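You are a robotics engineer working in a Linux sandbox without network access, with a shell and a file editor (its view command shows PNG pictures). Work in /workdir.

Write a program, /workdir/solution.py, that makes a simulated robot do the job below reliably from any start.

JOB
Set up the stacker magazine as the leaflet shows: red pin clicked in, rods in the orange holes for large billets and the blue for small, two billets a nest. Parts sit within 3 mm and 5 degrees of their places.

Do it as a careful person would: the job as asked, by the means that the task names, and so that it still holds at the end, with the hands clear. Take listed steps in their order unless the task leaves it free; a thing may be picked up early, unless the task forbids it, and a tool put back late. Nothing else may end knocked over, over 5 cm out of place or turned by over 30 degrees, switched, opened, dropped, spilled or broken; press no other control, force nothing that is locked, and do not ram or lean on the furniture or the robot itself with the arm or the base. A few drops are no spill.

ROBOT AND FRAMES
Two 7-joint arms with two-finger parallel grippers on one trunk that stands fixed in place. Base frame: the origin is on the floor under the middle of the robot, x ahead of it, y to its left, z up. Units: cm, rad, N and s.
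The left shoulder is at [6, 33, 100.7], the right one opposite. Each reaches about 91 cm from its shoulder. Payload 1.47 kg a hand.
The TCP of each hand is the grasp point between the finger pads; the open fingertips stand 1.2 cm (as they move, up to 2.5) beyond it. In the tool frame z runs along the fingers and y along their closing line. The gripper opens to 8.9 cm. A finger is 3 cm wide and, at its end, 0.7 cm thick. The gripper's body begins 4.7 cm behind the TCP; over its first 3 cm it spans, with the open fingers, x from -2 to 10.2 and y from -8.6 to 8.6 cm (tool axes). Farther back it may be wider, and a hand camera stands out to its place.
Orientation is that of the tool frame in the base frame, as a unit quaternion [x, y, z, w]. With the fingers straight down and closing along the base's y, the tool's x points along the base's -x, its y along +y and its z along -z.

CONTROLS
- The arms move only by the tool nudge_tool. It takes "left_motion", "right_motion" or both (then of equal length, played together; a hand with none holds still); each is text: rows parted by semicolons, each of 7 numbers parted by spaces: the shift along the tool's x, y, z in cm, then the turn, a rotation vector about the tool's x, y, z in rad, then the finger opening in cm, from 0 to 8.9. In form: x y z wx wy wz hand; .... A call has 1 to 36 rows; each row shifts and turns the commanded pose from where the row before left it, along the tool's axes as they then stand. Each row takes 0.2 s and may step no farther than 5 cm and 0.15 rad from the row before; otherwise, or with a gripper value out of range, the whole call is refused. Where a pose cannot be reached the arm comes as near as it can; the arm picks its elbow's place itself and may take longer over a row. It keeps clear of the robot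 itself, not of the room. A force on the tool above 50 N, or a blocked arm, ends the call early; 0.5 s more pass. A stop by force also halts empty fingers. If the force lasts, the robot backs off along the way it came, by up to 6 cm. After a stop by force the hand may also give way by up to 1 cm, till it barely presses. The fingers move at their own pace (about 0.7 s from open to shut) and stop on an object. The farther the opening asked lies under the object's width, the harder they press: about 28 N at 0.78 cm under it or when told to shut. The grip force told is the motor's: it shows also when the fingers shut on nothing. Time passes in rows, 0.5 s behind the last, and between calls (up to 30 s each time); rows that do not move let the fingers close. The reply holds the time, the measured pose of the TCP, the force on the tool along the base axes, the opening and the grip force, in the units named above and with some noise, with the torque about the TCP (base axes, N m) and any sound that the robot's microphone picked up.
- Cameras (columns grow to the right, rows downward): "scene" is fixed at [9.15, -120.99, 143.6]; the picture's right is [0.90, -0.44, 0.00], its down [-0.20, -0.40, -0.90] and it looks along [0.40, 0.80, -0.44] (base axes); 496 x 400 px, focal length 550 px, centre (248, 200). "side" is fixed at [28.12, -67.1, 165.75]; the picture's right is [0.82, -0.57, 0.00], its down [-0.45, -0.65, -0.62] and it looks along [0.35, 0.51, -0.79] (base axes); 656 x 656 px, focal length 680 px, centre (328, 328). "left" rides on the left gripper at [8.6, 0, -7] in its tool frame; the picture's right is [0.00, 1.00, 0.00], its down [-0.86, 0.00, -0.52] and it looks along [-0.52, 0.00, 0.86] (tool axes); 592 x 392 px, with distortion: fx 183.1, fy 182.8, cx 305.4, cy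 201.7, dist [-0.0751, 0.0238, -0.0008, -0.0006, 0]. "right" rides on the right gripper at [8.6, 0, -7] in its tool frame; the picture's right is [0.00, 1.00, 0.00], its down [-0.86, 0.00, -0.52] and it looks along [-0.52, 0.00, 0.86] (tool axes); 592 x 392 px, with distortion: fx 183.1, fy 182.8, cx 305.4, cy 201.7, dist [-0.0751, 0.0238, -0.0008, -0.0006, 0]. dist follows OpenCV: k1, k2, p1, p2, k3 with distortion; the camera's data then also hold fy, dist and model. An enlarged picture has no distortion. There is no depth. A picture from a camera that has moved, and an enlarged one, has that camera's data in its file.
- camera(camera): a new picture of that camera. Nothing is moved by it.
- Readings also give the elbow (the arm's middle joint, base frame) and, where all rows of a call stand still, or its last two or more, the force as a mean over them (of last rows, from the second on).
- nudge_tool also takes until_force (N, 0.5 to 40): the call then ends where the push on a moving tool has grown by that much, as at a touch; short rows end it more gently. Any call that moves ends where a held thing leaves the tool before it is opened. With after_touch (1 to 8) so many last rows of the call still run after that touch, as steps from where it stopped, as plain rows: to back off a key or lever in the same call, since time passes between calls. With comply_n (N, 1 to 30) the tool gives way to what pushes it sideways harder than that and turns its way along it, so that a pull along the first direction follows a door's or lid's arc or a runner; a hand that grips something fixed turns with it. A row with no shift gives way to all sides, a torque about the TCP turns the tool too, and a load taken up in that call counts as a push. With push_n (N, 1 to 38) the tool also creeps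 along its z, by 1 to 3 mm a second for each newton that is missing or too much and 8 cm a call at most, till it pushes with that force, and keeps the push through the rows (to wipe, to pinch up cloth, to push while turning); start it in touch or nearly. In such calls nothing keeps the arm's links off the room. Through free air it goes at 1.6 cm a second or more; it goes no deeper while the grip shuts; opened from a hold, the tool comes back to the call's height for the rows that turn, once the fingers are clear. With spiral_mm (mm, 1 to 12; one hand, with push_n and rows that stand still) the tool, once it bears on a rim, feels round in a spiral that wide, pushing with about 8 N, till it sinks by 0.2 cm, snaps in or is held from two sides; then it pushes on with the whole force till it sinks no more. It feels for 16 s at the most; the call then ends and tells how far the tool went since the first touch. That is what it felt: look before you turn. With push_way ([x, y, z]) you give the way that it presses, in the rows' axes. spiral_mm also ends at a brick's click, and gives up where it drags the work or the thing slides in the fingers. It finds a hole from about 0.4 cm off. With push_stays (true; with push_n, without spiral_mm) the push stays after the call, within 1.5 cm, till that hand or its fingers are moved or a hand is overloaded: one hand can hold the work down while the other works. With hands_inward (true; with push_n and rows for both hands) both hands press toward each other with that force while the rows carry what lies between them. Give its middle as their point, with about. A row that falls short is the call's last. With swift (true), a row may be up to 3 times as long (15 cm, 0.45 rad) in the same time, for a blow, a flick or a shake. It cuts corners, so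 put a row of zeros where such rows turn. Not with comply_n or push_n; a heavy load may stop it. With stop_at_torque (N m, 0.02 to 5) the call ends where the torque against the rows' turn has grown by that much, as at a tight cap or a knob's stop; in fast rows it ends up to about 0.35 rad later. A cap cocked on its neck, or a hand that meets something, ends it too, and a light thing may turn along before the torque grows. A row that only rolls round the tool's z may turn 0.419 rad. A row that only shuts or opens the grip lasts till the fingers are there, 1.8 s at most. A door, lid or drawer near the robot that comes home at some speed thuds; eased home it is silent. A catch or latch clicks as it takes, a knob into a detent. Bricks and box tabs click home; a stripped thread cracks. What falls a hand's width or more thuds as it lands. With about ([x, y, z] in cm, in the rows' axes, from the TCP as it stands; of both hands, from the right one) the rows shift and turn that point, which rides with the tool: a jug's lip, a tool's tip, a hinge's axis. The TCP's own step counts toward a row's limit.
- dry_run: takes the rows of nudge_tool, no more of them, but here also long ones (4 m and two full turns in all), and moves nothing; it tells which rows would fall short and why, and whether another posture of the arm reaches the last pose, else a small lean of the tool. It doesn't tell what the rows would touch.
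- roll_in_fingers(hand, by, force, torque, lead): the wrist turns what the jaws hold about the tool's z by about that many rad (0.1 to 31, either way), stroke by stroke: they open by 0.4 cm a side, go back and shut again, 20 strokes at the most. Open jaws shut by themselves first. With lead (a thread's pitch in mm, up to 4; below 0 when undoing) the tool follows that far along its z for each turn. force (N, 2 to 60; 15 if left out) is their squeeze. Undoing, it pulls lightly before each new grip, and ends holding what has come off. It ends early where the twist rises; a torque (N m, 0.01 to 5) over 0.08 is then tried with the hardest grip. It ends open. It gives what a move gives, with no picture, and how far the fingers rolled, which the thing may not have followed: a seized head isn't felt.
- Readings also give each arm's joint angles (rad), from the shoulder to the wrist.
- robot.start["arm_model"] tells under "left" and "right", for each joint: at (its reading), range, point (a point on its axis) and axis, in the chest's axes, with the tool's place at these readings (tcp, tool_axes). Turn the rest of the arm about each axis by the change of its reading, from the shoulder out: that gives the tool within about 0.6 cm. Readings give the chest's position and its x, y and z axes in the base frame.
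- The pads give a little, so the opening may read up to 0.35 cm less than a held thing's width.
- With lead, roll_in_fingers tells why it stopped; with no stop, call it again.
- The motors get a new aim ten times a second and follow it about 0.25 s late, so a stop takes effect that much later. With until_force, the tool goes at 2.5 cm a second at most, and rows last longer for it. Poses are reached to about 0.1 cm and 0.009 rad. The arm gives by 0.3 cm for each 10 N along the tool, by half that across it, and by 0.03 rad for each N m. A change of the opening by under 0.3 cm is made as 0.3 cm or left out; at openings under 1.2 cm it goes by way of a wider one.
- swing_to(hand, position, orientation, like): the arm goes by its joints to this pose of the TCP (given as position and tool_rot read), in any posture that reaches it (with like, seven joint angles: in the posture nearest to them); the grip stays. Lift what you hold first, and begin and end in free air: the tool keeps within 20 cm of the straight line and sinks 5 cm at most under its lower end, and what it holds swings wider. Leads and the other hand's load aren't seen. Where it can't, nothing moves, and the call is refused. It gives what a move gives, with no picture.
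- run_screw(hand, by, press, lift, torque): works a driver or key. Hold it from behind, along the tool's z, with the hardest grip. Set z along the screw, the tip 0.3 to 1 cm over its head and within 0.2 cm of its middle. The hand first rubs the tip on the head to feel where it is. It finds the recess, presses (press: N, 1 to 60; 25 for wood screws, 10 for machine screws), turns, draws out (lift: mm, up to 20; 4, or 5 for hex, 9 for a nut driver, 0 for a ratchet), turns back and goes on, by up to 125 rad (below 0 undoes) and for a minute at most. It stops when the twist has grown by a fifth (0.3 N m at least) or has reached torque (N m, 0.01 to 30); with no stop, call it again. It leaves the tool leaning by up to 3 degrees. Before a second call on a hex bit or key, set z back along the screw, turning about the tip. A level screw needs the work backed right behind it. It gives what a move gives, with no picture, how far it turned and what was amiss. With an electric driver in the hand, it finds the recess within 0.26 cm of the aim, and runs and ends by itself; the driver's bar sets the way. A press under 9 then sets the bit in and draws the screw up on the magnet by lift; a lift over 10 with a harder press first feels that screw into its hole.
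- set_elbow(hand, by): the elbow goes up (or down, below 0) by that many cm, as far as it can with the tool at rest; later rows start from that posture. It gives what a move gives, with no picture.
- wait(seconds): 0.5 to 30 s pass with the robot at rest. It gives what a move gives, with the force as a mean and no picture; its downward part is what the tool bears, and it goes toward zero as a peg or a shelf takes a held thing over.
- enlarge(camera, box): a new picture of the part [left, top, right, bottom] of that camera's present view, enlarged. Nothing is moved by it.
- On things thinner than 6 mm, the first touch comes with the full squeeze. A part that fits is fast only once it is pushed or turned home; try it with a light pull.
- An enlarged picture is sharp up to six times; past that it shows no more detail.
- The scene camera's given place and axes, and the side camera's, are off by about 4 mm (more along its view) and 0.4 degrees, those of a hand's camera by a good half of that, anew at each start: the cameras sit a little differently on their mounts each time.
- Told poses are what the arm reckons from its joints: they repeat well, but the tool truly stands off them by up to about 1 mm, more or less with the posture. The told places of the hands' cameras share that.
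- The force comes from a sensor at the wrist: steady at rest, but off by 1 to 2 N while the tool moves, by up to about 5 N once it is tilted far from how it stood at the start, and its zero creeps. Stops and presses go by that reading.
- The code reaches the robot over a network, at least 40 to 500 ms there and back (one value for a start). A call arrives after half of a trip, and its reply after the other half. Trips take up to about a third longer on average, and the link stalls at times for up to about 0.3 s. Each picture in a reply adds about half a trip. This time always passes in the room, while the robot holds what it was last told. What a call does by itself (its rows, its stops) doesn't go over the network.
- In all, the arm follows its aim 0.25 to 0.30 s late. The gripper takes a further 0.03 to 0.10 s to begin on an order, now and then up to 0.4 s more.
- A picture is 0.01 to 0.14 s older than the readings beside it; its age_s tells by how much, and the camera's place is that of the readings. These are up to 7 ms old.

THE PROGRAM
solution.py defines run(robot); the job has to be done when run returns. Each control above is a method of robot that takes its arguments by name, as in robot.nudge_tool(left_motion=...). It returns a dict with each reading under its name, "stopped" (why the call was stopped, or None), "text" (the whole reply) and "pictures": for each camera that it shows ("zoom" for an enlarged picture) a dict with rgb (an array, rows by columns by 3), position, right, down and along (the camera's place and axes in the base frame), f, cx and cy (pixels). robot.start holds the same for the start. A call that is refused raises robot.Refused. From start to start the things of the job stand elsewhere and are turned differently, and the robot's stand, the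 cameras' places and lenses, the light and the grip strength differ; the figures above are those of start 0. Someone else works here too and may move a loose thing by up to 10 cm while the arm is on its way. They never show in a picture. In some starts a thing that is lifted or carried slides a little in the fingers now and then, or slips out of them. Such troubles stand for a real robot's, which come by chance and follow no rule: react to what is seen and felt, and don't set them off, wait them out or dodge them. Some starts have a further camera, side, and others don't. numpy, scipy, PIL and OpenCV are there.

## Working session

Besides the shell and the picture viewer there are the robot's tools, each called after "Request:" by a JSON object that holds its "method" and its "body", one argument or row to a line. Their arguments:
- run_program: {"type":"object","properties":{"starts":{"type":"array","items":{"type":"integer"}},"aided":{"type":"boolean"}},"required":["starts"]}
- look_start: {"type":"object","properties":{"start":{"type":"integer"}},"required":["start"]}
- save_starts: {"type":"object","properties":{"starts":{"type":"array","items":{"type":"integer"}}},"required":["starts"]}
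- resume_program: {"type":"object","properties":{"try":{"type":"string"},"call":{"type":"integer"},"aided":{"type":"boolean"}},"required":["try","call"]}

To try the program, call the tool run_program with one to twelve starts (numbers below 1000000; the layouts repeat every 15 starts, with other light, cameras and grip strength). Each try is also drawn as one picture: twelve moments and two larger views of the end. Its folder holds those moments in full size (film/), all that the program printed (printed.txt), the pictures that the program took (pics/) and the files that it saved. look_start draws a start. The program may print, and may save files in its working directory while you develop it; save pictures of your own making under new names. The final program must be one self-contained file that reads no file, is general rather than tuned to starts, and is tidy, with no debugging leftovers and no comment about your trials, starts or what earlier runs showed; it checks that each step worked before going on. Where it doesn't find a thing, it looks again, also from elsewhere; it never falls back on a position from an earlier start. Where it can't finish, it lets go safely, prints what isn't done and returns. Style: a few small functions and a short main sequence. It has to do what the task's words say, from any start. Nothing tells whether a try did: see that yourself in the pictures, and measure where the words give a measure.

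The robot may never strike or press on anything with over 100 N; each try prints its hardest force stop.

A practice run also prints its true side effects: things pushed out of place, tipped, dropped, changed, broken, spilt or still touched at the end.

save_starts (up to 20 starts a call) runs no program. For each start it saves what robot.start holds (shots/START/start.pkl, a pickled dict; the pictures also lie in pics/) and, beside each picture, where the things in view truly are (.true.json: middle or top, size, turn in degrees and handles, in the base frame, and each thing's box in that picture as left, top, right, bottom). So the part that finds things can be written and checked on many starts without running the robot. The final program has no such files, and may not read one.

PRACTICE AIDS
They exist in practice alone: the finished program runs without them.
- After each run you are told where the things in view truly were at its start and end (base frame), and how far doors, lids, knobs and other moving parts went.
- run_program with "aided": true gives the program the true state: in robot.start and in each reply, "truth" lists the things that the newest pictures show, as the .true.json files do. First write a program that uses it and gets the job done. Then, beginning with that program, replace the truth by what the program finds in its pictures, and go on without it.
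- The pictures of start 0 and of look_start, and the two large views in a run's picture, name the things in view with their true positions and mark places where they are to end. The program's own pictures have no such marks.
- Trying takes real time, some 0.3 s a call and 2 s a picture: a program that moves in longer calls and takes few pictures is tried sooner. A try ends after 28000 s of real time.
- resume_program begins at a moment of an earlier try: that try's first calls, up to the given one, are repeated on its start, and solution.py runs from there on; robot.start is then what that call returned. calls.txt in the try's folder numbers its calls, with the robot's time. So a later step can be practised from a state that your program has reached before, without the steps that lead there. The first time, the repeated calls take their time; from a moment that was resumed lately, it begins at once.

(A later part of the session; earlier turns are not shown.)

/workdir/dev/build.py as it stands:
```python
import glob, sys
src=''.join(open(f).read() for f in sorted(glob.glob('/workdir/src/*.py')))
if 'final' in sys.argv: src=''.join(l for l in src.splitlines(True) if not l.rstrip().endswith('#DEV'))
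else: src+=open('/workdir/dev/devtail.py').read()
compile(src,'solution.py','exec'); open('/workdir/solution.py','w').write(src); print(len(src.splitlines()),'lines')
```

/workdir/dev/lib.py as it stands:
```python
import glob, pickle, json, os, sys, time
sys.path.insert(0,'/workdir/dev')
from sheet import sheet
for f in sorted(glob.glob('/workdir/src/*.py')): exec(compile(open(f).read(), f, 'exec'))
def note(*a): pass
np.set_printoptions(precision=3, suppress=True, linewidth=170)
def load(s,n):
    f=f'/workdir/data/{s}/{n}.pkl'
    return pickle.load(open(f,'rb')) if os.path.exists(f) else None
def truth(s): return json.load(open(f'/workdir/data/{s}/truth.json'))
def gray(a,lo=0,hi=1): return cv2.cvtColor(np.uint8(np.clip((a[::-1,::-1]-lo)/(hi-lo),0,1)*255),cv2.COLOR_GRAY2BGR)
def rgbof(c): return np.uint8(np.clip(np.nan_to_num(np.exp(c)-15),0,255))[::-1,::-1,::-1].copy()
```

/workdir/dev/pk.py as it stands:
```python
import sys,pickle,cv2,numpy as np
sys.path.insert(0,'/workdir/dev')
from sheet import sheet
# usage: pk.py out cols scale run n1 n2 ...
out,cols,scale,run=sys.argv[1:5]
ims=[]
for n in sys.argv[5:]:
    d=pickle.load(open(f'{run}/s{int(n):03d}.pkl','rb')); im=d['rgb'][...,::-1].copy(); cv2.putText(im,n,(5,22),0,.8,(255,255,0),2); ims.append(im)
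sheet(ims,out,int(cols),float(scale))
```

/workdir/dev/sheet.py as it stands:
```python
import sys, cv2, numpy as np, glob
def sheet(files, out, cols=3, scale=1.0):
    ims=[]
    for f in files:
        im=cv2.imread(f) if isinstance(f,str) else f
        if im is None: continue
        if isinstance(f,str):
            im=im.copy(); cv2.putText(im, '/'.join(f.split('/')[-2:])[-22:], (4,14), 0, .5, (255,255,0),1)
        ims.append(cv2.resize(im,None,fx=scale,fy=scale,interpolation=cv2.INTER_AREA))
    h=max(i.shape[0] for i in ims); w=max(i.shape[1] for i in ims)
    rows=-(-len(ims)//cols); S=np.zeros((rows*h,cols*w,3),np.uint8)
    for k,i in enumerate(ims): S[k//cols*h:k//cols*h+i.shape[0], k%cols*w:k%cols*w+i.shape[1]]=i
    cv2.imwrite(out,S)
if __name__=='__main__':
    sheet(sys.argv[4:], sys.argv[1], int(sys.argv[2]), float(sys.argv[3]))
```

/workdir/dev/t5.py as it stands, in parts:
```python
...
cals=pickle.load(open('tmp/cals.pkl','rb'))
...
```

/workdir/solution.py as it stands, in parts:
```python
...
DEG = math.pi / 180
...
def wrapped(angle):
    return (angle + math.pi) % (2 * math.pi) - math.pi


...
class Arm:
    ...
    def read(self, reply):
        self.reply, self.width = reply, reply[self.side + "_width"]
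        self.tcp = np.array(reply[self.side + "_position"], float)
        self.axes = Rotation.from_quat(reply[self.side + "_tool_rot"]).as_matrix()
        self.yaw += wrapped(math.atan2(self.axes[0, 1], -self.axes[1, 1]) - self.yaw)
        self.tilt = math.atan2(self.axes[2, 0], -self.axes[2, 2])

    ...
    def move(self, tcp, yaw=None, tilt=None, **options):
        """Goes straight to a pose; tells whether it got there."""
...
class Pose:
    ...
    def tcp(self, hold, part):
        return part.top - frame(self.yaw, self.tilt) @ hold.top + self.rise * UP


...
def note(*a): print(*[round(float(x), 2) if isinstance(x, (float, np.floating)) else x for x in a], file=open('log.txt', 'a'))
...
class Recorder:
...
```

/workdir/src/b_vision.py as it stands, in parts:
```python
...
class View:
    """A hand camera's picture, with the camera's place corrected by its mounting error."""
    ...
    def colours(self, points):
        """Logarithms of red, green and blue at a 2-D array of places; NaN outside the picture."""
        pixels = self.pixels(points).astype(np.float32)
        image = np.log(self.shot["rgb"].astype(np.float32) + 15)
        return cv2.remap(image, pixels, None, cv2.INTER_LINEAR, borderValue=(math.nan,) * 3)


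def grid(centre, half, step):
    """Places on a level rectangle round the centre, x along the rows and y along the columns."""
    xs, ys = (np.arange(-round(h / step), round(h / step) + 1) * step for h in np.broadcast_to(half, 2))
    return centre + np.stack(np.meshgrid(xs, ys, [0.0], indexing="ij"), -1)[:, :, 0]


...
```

View /workdir/tmp/a.png

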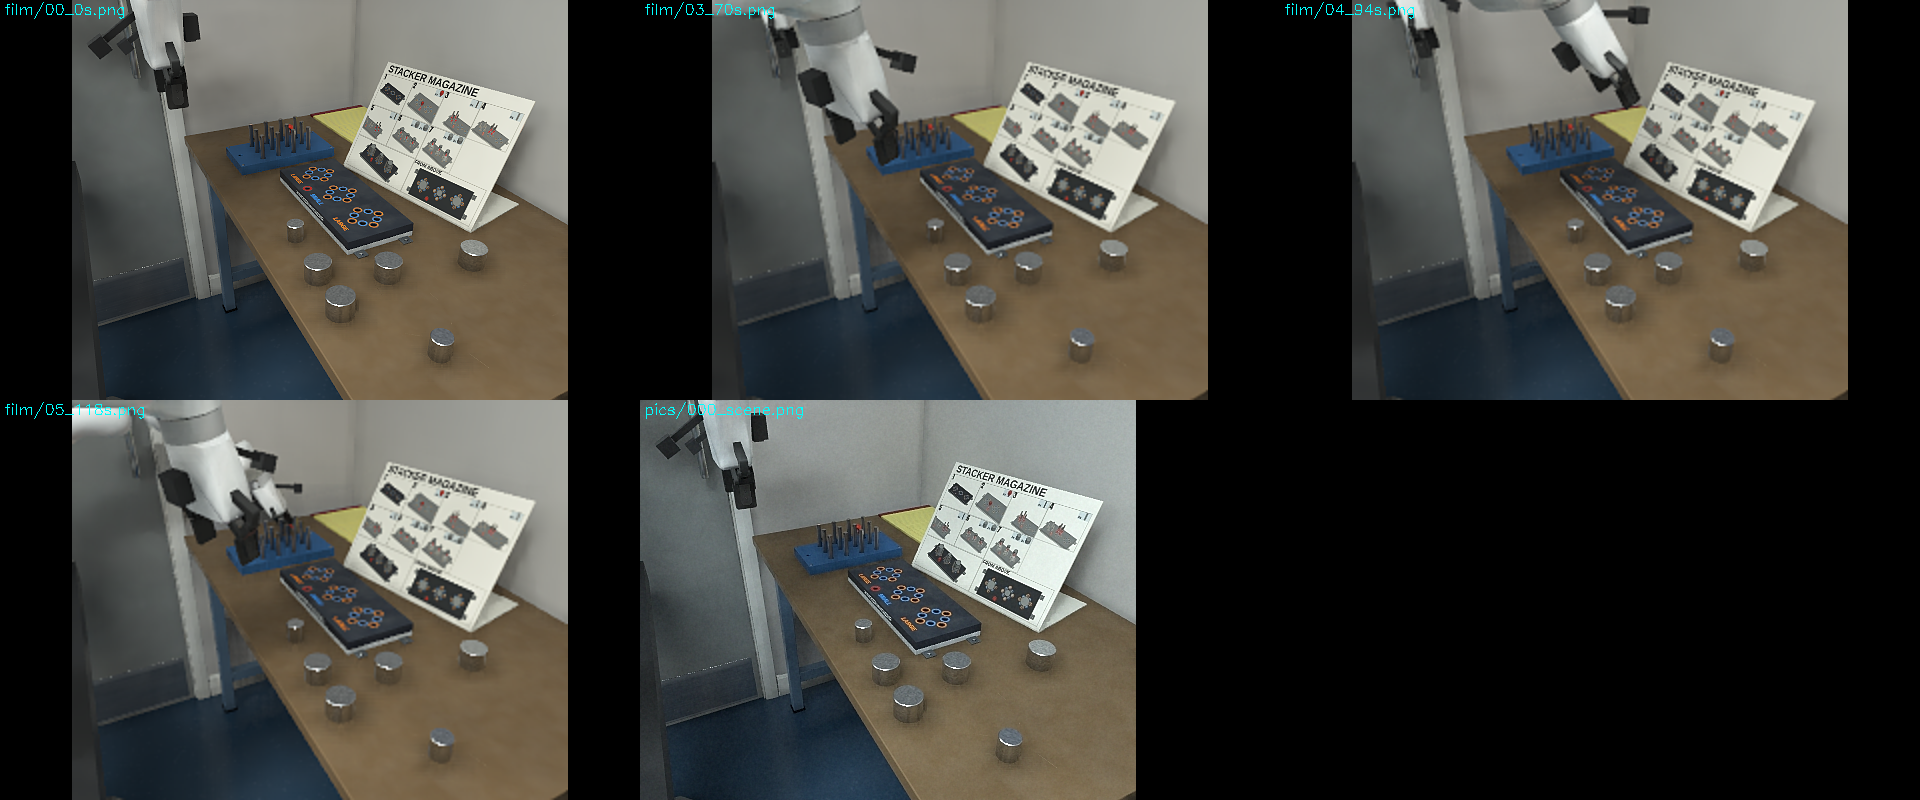

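View /workdir/tmp/b.png

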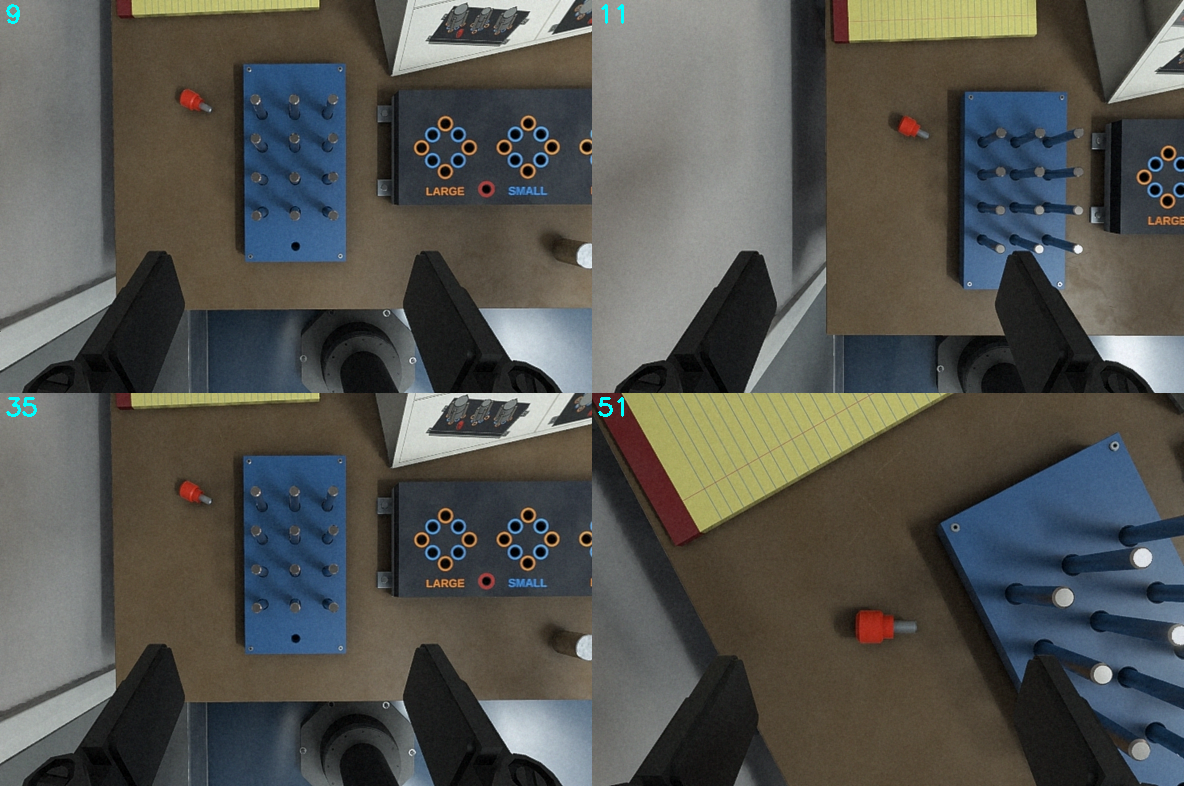

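```bash
cd /workdir; ls data/15 runs; python - <<'E'
import pickle
d=pickle.load(open('shots/0/start.pkl','rb'))
for k,v in d['arm_model'].items(): print(k, v if k!='right' else '')
E
grep -l "elbow\|leant" -r runs/*/printed.txt runs/*/log.txt 2>/dev/null | head -30; grep -h "leant" -r runs/00[1-6]*/*.txt | cut -c1-200 | head
```

```text
data/15:
B0.pkl
B0.png
B1.pkl
B1.png
B2.pkl
B2.png
B3.pkl
B3.png
FL.pkl
FL.png
FR.pkl
FR.png
K0.pkl
K0.png
K1.pkl
K1.png
K2.pkl
K2.png
L0.pkl
L0.png
L1.pkl
L1.png
L2.pkl
L2.png
R0.pkl
R0.png
R1.pkl
R1.png
R2.pkl
R2.png
SL.pkl
SL.png
SR.pkl
SR.png
calls.txt
film
film.png
pics
printed.txt
solution.py
truth.json

runs:
002_start0
003_start0
004_start0
005_start15
005_start16
005_start17
005_start18
005_start19
005_start20
005_start21
005_start22
006_start20
006_start21
006_start22
006_start23
006_start24
006_start25
006_start26
006_start27
006_start28
006_start29
007_start30
left {'at': [0.64315, -0.40841, -0.27053, 2.12319, -0.10559, 1.4118, -2.73144], 'range': [[-3.05433, 3.05433], [-2.02458, 2.05949], [-3.05433, 3.05433], [-0.05236, 3.15905], [-3.05433, 3.05433], [-1.65806, 3.10669], [-3.05433, 3.05433]], 'point': [[6.0, 33.0, 0.0], [6.0, 33.0, 0.0], [-3.31, 39.98, 26.89], [1.24, 38.32, 28.9], [33.69, 25.09, 31.18], [33.69, 25.09, 31.18], [40.68, 22.03, 21.5]], 'axis': [[0.0, 0.0, -1.0], [0.5997, 0.8002, 0.0], [0.3178, -0.2382, -0.9177], [0.3816, 0.9182, -0.1062], [-0.9056, 0.3944, 0.1557], [0.399, 0.9169, -0.002], [-0.0017, 0.0029, 1.0]], 'slides': [False, False, False, False, False, False, False], 'tcp': [40.7, 21.99, 6.52], 'tool_axes': [[-1.0, 0.0003, -0.0017], [0.0003, 1.0, -0.0029], [0.0017, -0.0029, -1.0]]}
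right 
runs/002_start0/printed.txt
runs/007_start30/log.txt
```

```bash
cd /workdir; cat dev/t6.py dev/t5.py | head -60; python - <<'E'
import pickle
w=pickle.load(open('tmp/cals.pkl','rb')); print(type(w), list(w.items())[0])
E
```

```text
from lib import *
def note_move(*a): pass
W=pickle.load(open('tmp/worlds.pkl','rb'))
class Rb: start=pickle.load(open('shots/0/start.pkl','rb'))
arms=[Arm(Rb,'left'),Arm(Rb,'right')]
def desc(m): return '%s t%.0f y%.0f c%.1f>t%.0f y%.0f c%.1f%s'%(m.arm.side[0],m.taking.tilt/DEG,m.taking.yaw/DEG,m.taking.cost,m.putting.tilt/DEG,m.putting.yaw/DEG,m.putting.cost,' r%.1f'%m.putting.rise if m.putting.rise else '')
for s in map(int,sys.argv[1:]):
    w=W[s]; b=Bench(w['plate']); b.rack=w['rack']; b.leaflet=w['leaflet']
    b.loose=[Part(PIN,*w['pin'])]+[Part(ROD,on(b.rack,h,6.9),UP) for h in RACK_HOLES]+[Part(LARGE if 'large' in n else SMALL,q,UP) for n,q in w['billets']]
    kinds=[LARGE,SMALL,LARGE]
    goals=[Part(PIN,on(b.plate,RED_HOLE,2.8),UP)]+[Part(ROD,on(b.plate,n+h,7),UP) for n,k in zip(NESTS,kinds) for h in (ORANGE if k is LARGE else BLUE)]+[Part(k,on(b.plate,n,z),UP) for z in (4,8) for n,k in zip(NESTS,kinds)]
    t0=time.time(); out=[]; worst=0
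    for g in goals:
        for i in range(3):
            t1=time.time(); m=plan(arms,b,takings(arms,b,[p for p in b.loose if p.kind is g.kind]),g); worst=max(worst,time.time()-t1)
            if m is None: out.append('FAIL '+g.kind.name); break
            b.loose.remove(m.part); out.append(g.kind.name[0]+':'+desc(m)+('' if m.place is g else ' STAGE w%.1f %s %.0f'%(m.hold.width,m.place.top[:2].round(),m.place.bearing/DEG)))
            if m.place is g: b.placed.append(g); break
            b.loose.append(m.place)
    print(s,'rack %.0f'%b.rack[1],'%.0fs worst %.0f'%(time.time()-t0,worst),' | '.join(out if len(sys.argv)<4 else [o for o in out if o[0] in 'pF' or 'STAGE' in o]+[''.join(o[2] for o in out)]))
from lib import *
cals=pickle.load(open('tmp/cals.pkl','rb'))
ims=[]; lf=[]; W={}
for s in range(15,30):
    T=truth(s); t0=time.time()
    plate=cals[s,'R'][1].copy(); plate[2]=77.22
    b=Bench(plate); b.rack=np.array([70,np.mean([t['centre'][1] for t in T if 'rod' in t['name']]),76.5,0])
    views=[View(load(s,'S'+n),cals[s,n][0]) for n in 'RL']
    b.leaflet=leaflet_foot(views,b)
    pl=grid(np.array([85,plate[1],74.]),(15,45),.2); im=np.maximum(*[rgbof(v.colours(pl)) for v in views])
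    for y,x in zip(*b.leaflet): cv2.circle(im,(int((plate[1]+45-y)/.2),int((100-x)/.2)),1,(0,0,255),-1)
    lf.append(im)
    print(s,end=' '); best=None
    for n in 'SR SL K0 K1 K2 L0 L2 R0'.split():
        if not load(s,n): continue
        v=View(load(s,n),cals[s,'R' if 'R' in n else 'L'][0])
        for sc,p in pins_in(v,b):
            if sc>0.3: print(n,'%.2f'%sc,p.top[:2].round(2),'%.0f'%(p.bearing/DEG) if p.lying else 'up',end=' | ')
            if sc>0.5 and (best is None or np.linalg.norm(v.origin-p.top)<best[0]): best=(np.linalg.norm(v.origin-p.top),v,p)
    print('%.1fs'%(time.time()-t0))
    _,v,p=best; c=p.middle; pl=grid(c,4,.03); im=rgbof(v.colours(pl)); sh=np.uint8(pin_shadow(v,p,c,.03,133).max(-1)[::-1,::-1])
    cv2.drawContours(im,cv2.findContours(sh,0,1)[0],-1,(0,255,0),1)
    tip=(v.towards(p.top-4.6*p.axis,c[2])-c)/.03; cv2.circle(im,(int(133-tip[1]),int(133-tip[0])),2,(0,255,255),-1)
    ims.append(im); W[s]=dict(plate=plate,rack=b.rack,leaflet=b.leaflet,pin=(p.top,p.axis))
    st=.15; pl=grid(np.array([72,0,78.]),(28,75),st); W[s]['billets']=[]
    for k in (LARGE,SMALL):
        M=np.max([circle_map(v,pl,st,k.radius-.03) for v in views],0)
        for i in range(k.count):
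            q=pl[peak(M)]; W[s]['billets'].append((k.name,q)); M[np.linalg.norm(pl-q,axis=-1)<3]=0
pickle.dump(W,open('tmp/worlds.pkl','wb'))
sheet(ims,'tmp/a.png',5); sheet(lf,'tmp/b.png',3)
<class 'dict'> ((15, 'R'), (array([-0.00044068,  0.09545254,  0.24962134, -0.00278117,  0.00134564,
       -0.00111029]), array([ 7.18833843e+01, -8.48456833e+00,  7.73018460e+01,  7.33302710e-04])))
```

```bash
cd /workdir; cat > dev/t8.py <<'E'
from lib import *
cals=pickle.load(open('tmp/cals.pkl','rb'))
ims=[]
for s in range(15,30):
    plate=cals[s,'R'][1].copy()
    vs=[View(load(s,'S'+n),cals[s,n][0]) for n in 'RL']
    pl=grid(np.array([70,0,74.]),(40,100),.4); 
    a,b=[rgbof(v.colours(pl)) for v in vs]; im=np.where((pl[::-1,::-1,1]>0)[...,None],b,a).copy()
    for y in range(-100,101,10): cv2.line(im,(int((100-y)/.4),0),(int((100-y)/.4),8),(0,255,255) if y%50 else (0,0,255),1)
    cv2.putText(im,'%d y%.1f'%(s,plate[1]),(200,195),0,.5,(255,255,0),1)
    ims.append(im)
sheet(ims,'tmp/a.png',3)
E
python dev/t8.py
```

```text
(no output)
```

View /workdir/tmp/a.png

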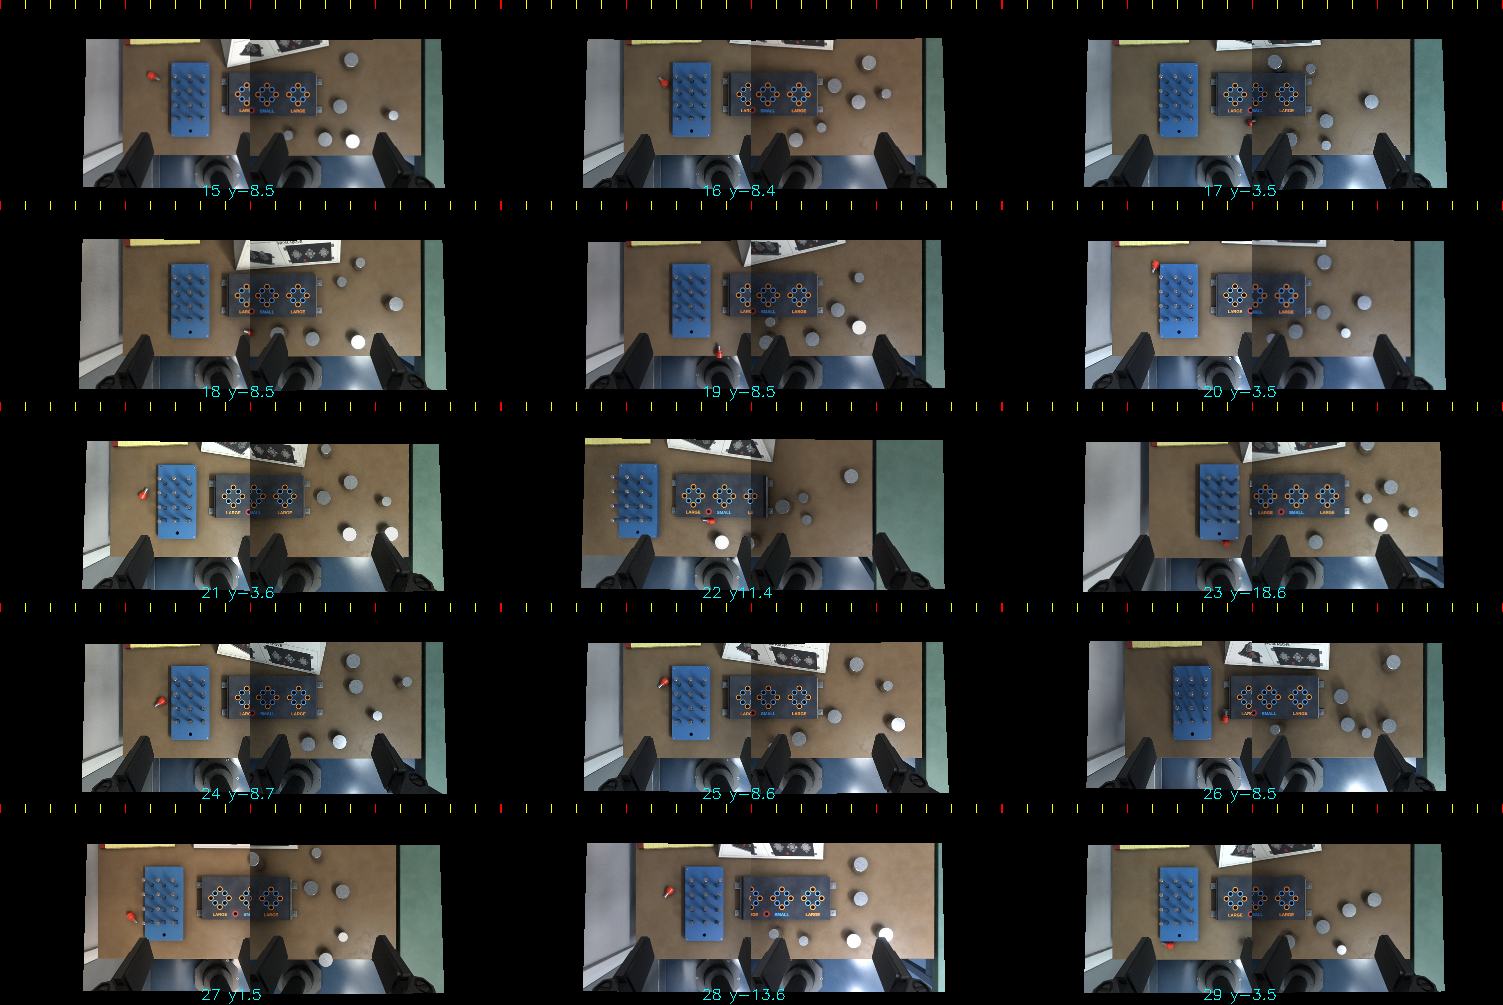

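```bash
cd /workdir
python dev/build.py; cat >> solution.py <<'E'

def run(robot):
    robot = Recorder(robot)
    L, R = Arm(robot, "left"), Arm(robot, "right")
    L.yaw = wrapped(L.yaw); R.yaw = wrapped(R.yaw)
    rec = []
    def show(tag, a):
        r = a.reply
        note(tag, a.side, a.tcp, 'y%.0f t%.0f' % (a.yaw/DEG, a.tilt/DEG), 'elbow', np.array(r[a.side+'_elbow']), 'q', np.array(r[a.side+'_joint angles']))
    show('start', L); show('start', R)
    _pickle.dump(robot.start.get('arm_model'), open('model.pkl','wb'))
    def mv(a, p, yaw, tilt):
        q0 = a.reply[a.side+'_joint angles']; s0=(a.tcp.copy(), a.yaw, a.tilt)
        a.move(np.array(p, float), yaw*DEG, tilt*DEG); show('move', a)
        rec.append((a.side, q0, s0, (a.tcp.copy(), a.yaw, a.tilt), a.reply[a.side+'_joint angles'], a.reply[a.side+'_elbow']))
    def el(a, by):
        try:
            a.read(robot.set_elbow(hand=a.side, by=by)); note(a.reply['t'], a.reply['text'][-200:].replace('\n',' | ')); show('elbow %d' % by, a)
        except robot.Refused as e: note('refused', e)
    el(L, 30)
    mv(L, (60, 25, 100), -20, 30); el(L, 30)
    mv(L, (40, 30, 105), -20, 10)
    el(R, 30)
    for p in [((60,-33,100),0,30), ((60,-33,100),0,30), ((75,-37,92),26,30), ((72,-10,95),30,30), ((72,-10,95),90,30), ((72,-10,95),0,30), ((72,-10,95),-60,30), ((72,-10,95),30,30), ((65,-5,92),30,75), ((60,-10,92),0,-15), ((40,-33,105),20,10)]:
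        mv(R, *p)
    el(R, 30); el(R, -5); el(R, -5); el(R, 30); el(R, 30)
    _pickle.dump(rec, open('rec.pkl','wb'))
E
```

```text
956 lines
```

Request:
{"method": "resume_program", "body": {
  "try": "007_start30",
  "call": 26
}}

```text
start 30: the program ran to its end; ended at 111 s after 21 calls; force stops 0; side effects: none; picture: runs/008_start30/film.png
truly, at the start (base frame, cm): guide rod middle [63.1, 28.6, 78.9], turned -90.0 degrees; guide rod middle [63.1, 24.0, 78.9], turned -90.0 degrees; guide rod middle [63.1, 19.4, 78.9], turned -90.0 degrees; guide rod middle [67.7, 28.6, 78.9], turned -90.0 degrees; guide rod middle [67.7, 24.0, 78.9], turned -90.0 degrees; guide rod middle [67.7, 19.4, 78.9], turned -90.0 degrees; guide rod middle [72.3, 28.6, 78.9], turned -90.0 degrees; guide rod middle [72.3, 24.0, 78.9], turned -90.0 degrees; guide rod middle [72.3, 19.4, 78.9], turned -90.0 degrees; guide rod middle [76.9, 28.6, 78.9], turned -90.0 degrees; guide rod middle [76.9, 24.0, 78.9], turned -90.0 degrees; guide rod middle [76.9, 19.4, 78.9], turned -90.0 degrees; large billet middle [67.5, -35.6, 76.0], turned -75.0 degrees; small billet middle [64.2, -55.1, 76.0], turned -129.0 degrees; large billet middle [84.5, -39.7, 76.0], turned -73.0 degrees; large billet middle [54.8, -40.1, 76.0], turned 82.0 degrees
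truly, at the end (base frame, cm): guide rod middle [63.1, 28.6, 78.9], turned -90.0 degrees; guide rod middle [63.1, 24.0, 78.9], turned -90.0 degrees; guide rod middle [63.1, 19.4, 78.9], turned -90.0 degrees; guide rod middle [67.7, 28.6, 78.9], turned -90.0 degrees; guide rod middle [67.7, 24.0, 78.9], turned -90.0 degrees; guide rod middle [67.7, 19.4, 78.9], turned -90.0 degrees; guide rod middle [72.3, 28.6, 78.9], turned -90.0 degrees; guide rod middle [72.3, 24.0, 78.9], turned -90.0 degrees; guide rod middle [72.3, 19.4, 78.9], turned -90.0 degrees; guide rod middle [76.9, 28.6, 78.9], turned -90.0 degrees; guide rod middle [76.9, 24.0, 78.9], turned -90.0 degrees; guide rod middle [76.9, 19.4, 78.9], turned -90.0 degrees; large billet middle [67.5, -35.6, 76.0], turned -75.0 degrees; small billet middle [64.2, -55.1, 76.0], turned -129.0 degrees; large billet middle [84.5, -39.7, 76.0], turned -73.0 degrees; large billet middle [54.8, -40.1, 76.0], turned 82.0 degrees
```

```bash
cd /workdir; grep -v "^      #" runs/008_start30/log.txt | cut -c1-300; grep "reach\|blocked" runs/008_start30/log.txt | cut -c1-300
```

```text
start left [73.82 36.98 92.78] y-26 t27 elbow [ 23.51  41.91 123.11] q [ 2.52 -0.57 -2.53  1.66 -0.09  0.6  -0.55]
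start right [ 39.92 -32.91 105.7 ] y20 t10 elbow [ -2.71 -51.21 122.59] q [-2.18  0.88  2.47  2.35 -0.53  1.38  0.16]
66.8 8, 0.876, 2.466, 2.347, -0.529, 1.375, 0.159] | right_elbow: [-2.71, -51.21, 122.59] | chest position: [-0.01, -0.01, 100.7] | chest axes: [[1.0, 0.0, 0.0], [0.0, 1.0, 0.0], [0.0, 0.0, 1.0]] | stops so far: 1
elbow 30 left [73.81 37.   92.79] y-26 t27 elbow [ 23.69  40.31 123.51] q [ 2.62 -0.54 -2.66  1.66  0.04  0.6  -0.63]
move left [59.94 24.99 99.9 ] y-20 t30 elbow [  8.9   30.41 130.18] q [ 2.43  0.1  -2.32  2.22  0.38  0.51 -0.5 ]
69.8 8, 0.876, 2.466, 2.347, -0.529, 1.375, 0.159] | right_elbow: [-2.71, -51.21, 122.59] | chest position: [-0.01, -0.01, 100.7] | chest axes: [[1.0, 0.0, 0.0], [0.0, 1.0, 0.0], [0.0, 0.0, 1.0]] | stops so far: 1
elbow 30 left [59.98 25.01 99.93] y-20 t30 elbow [  8.9   30.41 130.18] q [ 2.43  0.1  -2.32  2.22  0.38  0.51 -0.5 ]
move left [ 40.06  30.05 105.07] y-20 t10 elbow [ -5.49  21.59 125.69] q [ 2.52  0.73 -2.65  2.38  0.43  1.28 -0.66]
73.4 .69, 127.09] | right hand out of reach, approached as far as the arm can: row 1 | chest position: [-0.01, 0.0, 100.7] | chest axes: [[1.0, 0.0, 0.0], [0.0, 1.0, -0.0001], [0.0, 0.0001, 1.0]] | stops so far: 1
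elbow 30 right [ 39.92 -32.89 105.64] y20 t10 elbow [ -6.5  -38.69 127.09] q [-2.82  0.65  2.87  2.38 -0.13  1.22 -0.22]
move right [ 60.03 -32.95 100.14] y0 t30 elbow [  8.4 -35.6 130.3] q [-2.39  0.13  2.4   2.26 -0.2   0.46  0.14]
move right [ 59.97 -33.07  99.92] y0 t30 elbow [  8.5  -35.58 130.19] q [-2.38  0.13  2.39  2.26 -0.19  0.46  0.13]
move right [ 75.07 -36.98  91.95] y26 t30 elbow [ 26.39 -27.61 121.72] q [-2.72 -0.64  2.45  1.58  0.99  0.8  -1.17]
move right [ 71.96 -10.03  95.08] y30 t30 elbow [ 20.89 -19.7  122.79] q [-2.24 -0.6   2.41  1.61  0.81  0.65 -0.71]
move right [ 71.98 -10.01  95.04] y90 t30 elbow [ 29.31 -23.78 116.8 ] q [-2.64 -0.85  2.53  1.04  0.98  1.41 -1.7 ]
move right [71.94 -9.9  94.98] y0 t30 elbow [ 18.51 -12.31 117.99] q [-1.91 -0.87  1.98  1.57  0.89  0.74 -0.11]
move right [ 72.06 -10.05  95.01] y-60 t30 elbow [ 25.8  -12.6  109.51] q [-2.16 -1.23  1.76  0.86  0.71  1.45  1.2 ]
move right [ 72.   -10.02  95.1 ] y30 t30 elbow [ 20.48 -17.02 121.3 ] q [-2.11 -0.69  2.21  1.59  0.98  0.75 -0.78]
move right [64.99 -5.04 91.93] y30 t75 elbow [ 15.39 -17.91 124.58] q [-1.91 -0.51  2.29  2.1   2.88  0.68 -2.59]
move right [ 59.96 -10.03  91.93] y0 t-15 elbow [ 24.31 -14.68 115.39] q [-2.17 -0.98  1.98  1.16  0.86  1.76 -0.03]
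move right [ 39.89 -32.91 104.91] y20 t10 elbow [ -1.71 -15.11 123.21] q [-1.   -0.85  0.65  2.36  0.62  1.42 -0.91]
105.5 2, 126.69] | right hand out of reach, approached as far as the arm can: row 1 | chest position: [-0.01, -0.02, 100.7] | chest axes: [[1.0, 0.0, 0.0], [0.0, 1.0, 0.0001], [0.0, -0.0001, 1.0]] | stops so far: 1
elbow 30 right [ 39.92 -32.92 104.92] y20 t10 elbow [ -5.41 -23.92 126.69] q [-0.54 -0.67  0.37  2.39  0.34  1.26 -0.65]
106.8  0.702, 2.346, 0.681, 1.475, -0.972] | right_elbow: [-0.21, -13.01, 121.8] | chest position: [0.0, 0.0, 100.7] | chest axes: [[1.0, 0.0, -0.0001], [0.0, 1.0, -0.0001], [0.0001, 0.0001, 1.0]] | stops so far: 1
elbow -5 right [ 39.91 -32.87 105.  ] y20 t10 elbow [ -0.21 -13.01 121.8 ] q [-1.11 -0.91  0.7   2.35  0.68  1.48 -0.97]
108.0 1.363, -1.101, 0.775, 2.318, 0.845, 1.662, -1.136] | right_elbow: [4.61, -8.3, 117.28] | chest position: [0.0, -0.01, 100.7] | chest axes: [[1.0, 0.0, 0.0], [0.0, 1.0, 0.0], [0.0, 0.0, 1.0]] | stops so far: 1
elbow -5 right [ 39.91 -32.89 104.97] y20 t10 elbow [  4.61  -8.3  117.28] q [-1.36 -1.1   0.78  2.32  0.84  1.66 -1.14]
109.5 .2, 126.7] | right hand out of reach, approached as far as the arm can: row 1 | chest position: [-0.01, -0.03, 100.7] | chest axes: [[1.0, 0.0, 0.0], [0.0, 1.0, 0.0001], [0.0, -0.0001, 1.0]] | stops so far: 1
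elbow 30 right [ 39.92 -32.97 105.02] y19 t10 elbow [ -5.5 -24.2 126.7] q [-0.53 -0.67  0.36  2.39  0.34  1.26 -0.64]
110.6 , -27.09, 127.21] | right hand out of reach, approached as far as the arm can: row 1 | chest position: [-0.01, -0.01, 100.7] | chest axes: [[1.0, 0.0, 0.0], [0.0, 1.0, 0.0], [0.0, 0.0, 1.0]] | stops so far: 1
elbow 30 right [ 39.93 -32.92 105.  ] y20 t10 elbow [ -6.1  -27.09 127.21] q [-0.36 -0.64  0.24  2.39  0.24  1.23 -0.56]
73.4 .69, 127.09] | right hand out of reach, approached as far as the arm can: row 1 | chest position: [-0.01, 0.0, 100.7] | chest axes: [[1.0, 0.0, 0.0], [0.0, 1.0, -0.0001], [0.0, 0.0001, 1.0]] | stops so far: 1
105.5 2, 126.69] | right hand out of reach, approached as far as the arm can: row 1 | chest position: [-0.01, -0.02, 100.7] | chest axes: [[1.0, 0.0, 0.0], [0.0, 1.0, 0.0001], [0.0, -0.0001, 1.0]] | stops so far: 1
109.5 .2, 126.7] | right hand out of reach, approached as far as the arm can: row 1 | chest position: [-0.01, -0.03, 100.7] | chest axes: [[1.0, 0.0, 0.0], [0.0, 1.0, 0.0001], [0.0, -0.0001, 1.0]] | stops so far: 1
110.6 , -27.09, 127.21] | right hand out of reach, approached as far as the arm can: row 1 | chest position: [-0.01, -0.01, 100.7] | chest axes: [[1.0, 0.0, 0.0], [0.0, 1.0, 0.0], [0.0, 0.0, 1.0]] | stops so far: 1
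```

```bash
cd /workdir; python - <<'E'
import pickle,numpy as np
np.set_printoptions(precision=1,suppress=True,linewidth=200)
C=pickle.load(open('tmp/cals.pkl','rb'))
import os
for s in range(0,30):
    f=f'shots/{s}/start.pkl'
    if os.path.exists(f):
        d=pickle.load(open(f,'rb')); print(s,'plate %.0f'%C[15+s%15,'R'][1][1], np.array(d['left_position']),np.array(d['left_elbow']),np.array(d['left_joint angles']),np.array(d['right_position']),np.array(d['right_elbow']), list(d['pictures']))
E
python dev/sheet.py tmp/a.png 2 1.3 shots/8/pics/000_scene.png shots/8/pics/000_left.png shots/13/pics/000_scene.png shots/0/pics/000_left.png
```

```text
0 plate -8 [ 40.7  22.  107.2] [  1.3  38.3 129.6] [ 0.6 -0.4 -0.3  2.1 -0.1  1.4 -2.7] [ 35.9 -15.7 108.6] [  2.6 -42.1 128.9] ['scene', 'right', 'left', 'side']
1 plate -8 [ 41.4  20.6 104. ] [  2.3  37.8 129.8] [ 0.7 -0.4 -0.3  2.2 -0.1  1.3 -2.7] [ 41.4 -20.8 108.4] [  7.4 -45.9 127.5] ['scene', 'right', 'left', 'side']
2 plate -3 [ 25.5  55.  100.8] [ -4.1  24.2 127.3] [-0.7 -0.6 -0.1  2.5 -0.1  1.3  2.3] [ 43.3 -16.3 103.6] [  8.9 -41.6 129.1] ['scene', 'right', 'left', 'side']
3 plate -8 [ 44.5  12.6 101. ] [  7.5  33.2 130.4] [ 0.7 -0.1 -0.2  2.1 -0.   1.2 -2.6] [ 42.6 -18.1 103. ] [  8.4 -43.7 128.4] ['scene', 'right', 'left', 'side']
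4 plate -8 [ 40.9  21.7 109.6] [  3.1  40.9 129.3] [ 0.9 -0.4 -0.5  2.  -0.2  1.5 -2.6] [ 44.  -14.2 104.3] [  9.3 -39.1 129.6] ['scene', 'right', 'left', 'side']
5 plate -3 [ 25.9  54.5 105.8] [ -3.7  24.  127.4] [-0.8 -0.6 -0.   2.3 -0.   1.4  2.3] [ 44.3 -13.3 104.9] [  7.5 -34.9 130.4] ['scene', 'right', 'left', 'side']
6 plate -4 [ 26.8  53.7 101.4] [ -3.1  23.3 127.3] [-0.8 -0.6  0.   2.5  0.   1.3  2.3] [ 37.2 -12.1 106.9] [  4.8 -39.8 129.7] ['scene', 'right', 'left', 'side']
7 plate 11 [ 29.6  65.3 101.4] [  5.7  30.3 130.3] [-1.1 -0.3  0.2  2.2  0.   1.2  2.2] [ 44.4 -13.4 101.3] [  7.8 -34.9 130.4] ['scene', 'right', 'left', 'side']
8 plate -19 [ 45.2  10.1 100.8] [  8.5  31.4 130.3] [ 0.5 -0.1  0.1  2.   0.   1.2 -2.6] [ 40.8 -21.9 109.6] [  7.3 -47.  126.9] ['scene', 'right', 'left', 'side']
9 plate -9 [ 44.   14.3 101.5] [  6.5  34.1 130.4] [ 0.7 -0.2 -0.2  2.1 -0.   1.2 -2.6] [ 43.1 -16.8 102.6] [  8.9 -42.3 128.8] ['scene', 'right', 'left', 'side']
10 plate -9 [ 40.4  22.7 108.4] [  0.9  38.5 129.5] [ 0.6 -0.4 -0.3  2.1 -0.1  1.5 -2.7] [ 43.6 -15.4 103.6] [  9.1 -40.5 129.3] ['scene', 'right', 'left', 'side']
11 plate -8 [ 42.6  18.  108. ] [  4.1  36.2 130.2] [ 0.7 -0.3 -0.2  2.  -0.1  1.4 -2.7] [ 37.7 -10.3 108.4] [  4.3 -36.7 130.2] ['scene', 'right', 'left', 'side']
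12 plate 1 [ 25.9  54.6 102. ] [ -3.8  23.9 127.3] [-0.8 -0.6 -0.   2.5 -0.   1.3  2.3] [ 43.7 -15.2 101.4] [  9.2 -40.3 129.4] ['scene', 'right', 'left', 'side']
13 plate -14 [ 41.7  20.1 103.8] [  2.7  37.4 129.9] [ 0.7 -0.4 -0.3  2.2 -0.1  1.3 -2.7] [ 43.6 -15.4 103.7] [  9.1 -40.5 129.3] ['scene', 'right', 'left', 'side']
14 plate -3 [ 40.   23.3 106.3] [  0.3  39.  129.3] [ 0.6 -0.4 -0.3  2.2 -0.1  1.4 -2.7] [ 37.8  -9.8 108.2] [  4.5 -36.3 130.3] ['scene', 'right', 'left', 'side']
```

View /workdir/tmp/a.png

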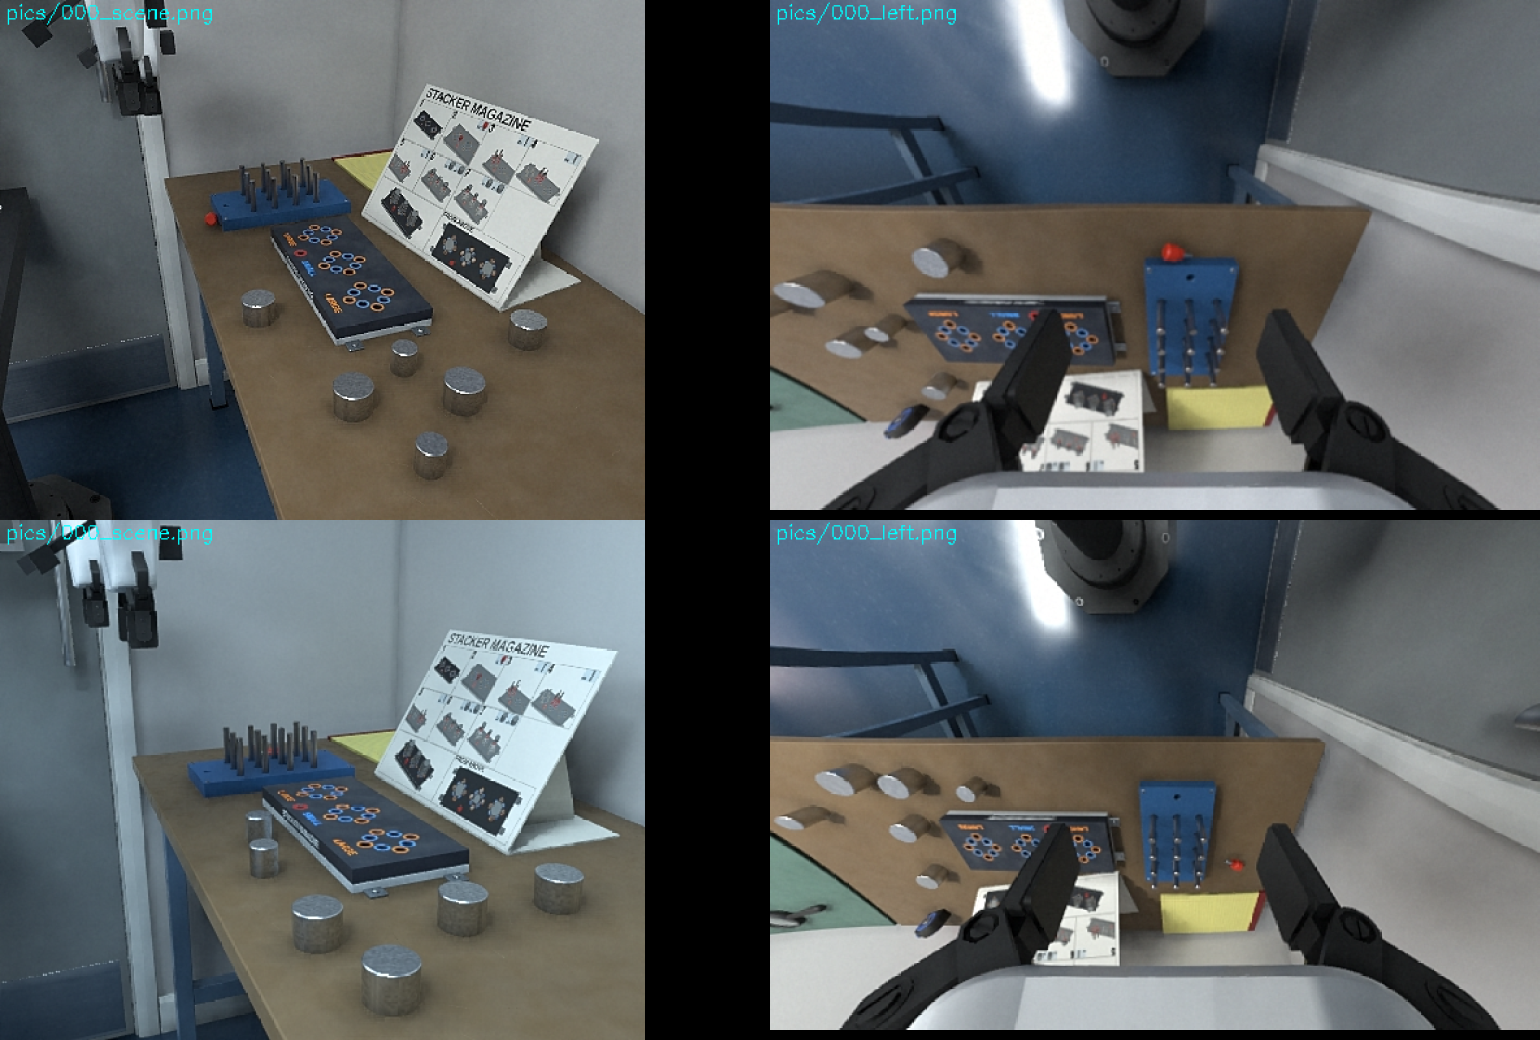

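```bash
cd /workdir; python - <<'E'
import pickle,numpy as np,cv2
np.set_printoptions(precision=1,suppress=True,linewidth=200)
def pic(s,n): return pickle.load(open(f'shots/{s}/start.pkl','rb'))['pictures'][n]
def ray(p,u,v):
    K=np.array([[p['f'],0,p['cx']],[0,p.get('fy',p['f']),p['cy']],[0,0,1]])
    x,y=cv2.undistortPoints(np.float32([[[u,v]]]),K,np.array(p.get('dist',[0,0,0,0,0]),float))[0,0]
    return np.array(p['position']), x*np.array(p['right'])+y*np.array(p['down'])+np.array(p['along'])
def hit(p,u,v,ax,val):
    o,d=ray(p,u,v); return o+d*(val-o[ax])/d[ax]
p=pic(8,'scene')
for n,(u,v) in dict(door=(176,386),door2=(10,419),frame=(182,389),frame2=(197,387),skirt=(208,383)).items(): print(n,hit(p,u/1.3,v/1.3,2,0))
print('corner',hit(p,166/1.3,180/1.3,2,74))
for y in (43,47,50): print(y,[hit(p,u/1.3,v/1.3,1,y) for u,v in ((103,98),(140,120),(163,120),(398,50))])
p=pic(13,'scene')
for y in (46,50,54): print(y,[hit(p,u/1.3,(v-520)/1.3,1,y) for u,v in ((68,665),(60,560))])
p=pic(0,'left')
for n,(u,v) in dict(door=(1255,660),door2=(1272,525),frame=(1248,680),corner=(1322,742)).items(): print(n,hit(p,(u-770)/1.3,(v-520)/1.3,2,74 if n=='corner' else 0))
for z in (80,85,90): print(z,hit(p,(1515-770)/1.3,(720-520)/1.3,2,z))
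print(pic(2,'left')['position'],pickle.load(open(f'shots/2/start.pkl','rb'))['left_tool_rot'])
E
python dev/sheet.py tmp/a.png 2 1.3 shots/2/pics/000_left.png shots/2/pics/000_scene.png shots/13/pics/000_side.png shots/8/pics/000_side.png
```

```text
door [43.2 51.2  0. ]
door2 [-5.5 53.1  0. ]
frame [44.8 49.1  0. ]
frame2 [49.4 48.5  0. ]
skirt [53.1 49.2  0. ]
corner [48.  39.8 74. ]
43 [array([36.9, 43. , 94.3]), array([44.2, 43. , 88.5]), array([49.5, 43. , 88. ]), array([110.9,  43. , 100.4])]
47 [array([36.8, 47. , 93.3]), array([44.4, 47. , 87.4]), array([49.8, 47. , 86.9]), array([112.9,  47. ,  99.7])]
50 [array([36.8, 50. , 92.6]), array([44.5, 50. , 86.6]), array([50., 50., 86.]), array([114.4,  50. ,  99.1])]
46 [array([38.3, 46. , 93.4]), array([ 38.8,  46. , 113.2])]
50 [array([38.4, 50. , 93. ]), array([ 38.9,  50. , 113.3])]
54 [array([38.5, 54. , 92.5]), array([ 39.1,  54. , 113.4])]
door [39.1 60.2 -0. ]
door2 [-4.1 58.7 -0. ]
frame [47.4 58.4  0. ]
corner [48.  50.5 74. ]
80 [42.  74.4 80. ]
85 [40.6 66.7 85. ]
90 [39.2 59.1 90. ]
[ 16.9  54.9 107.8] [0.0, 1.0, 0.0, 0.0]
```

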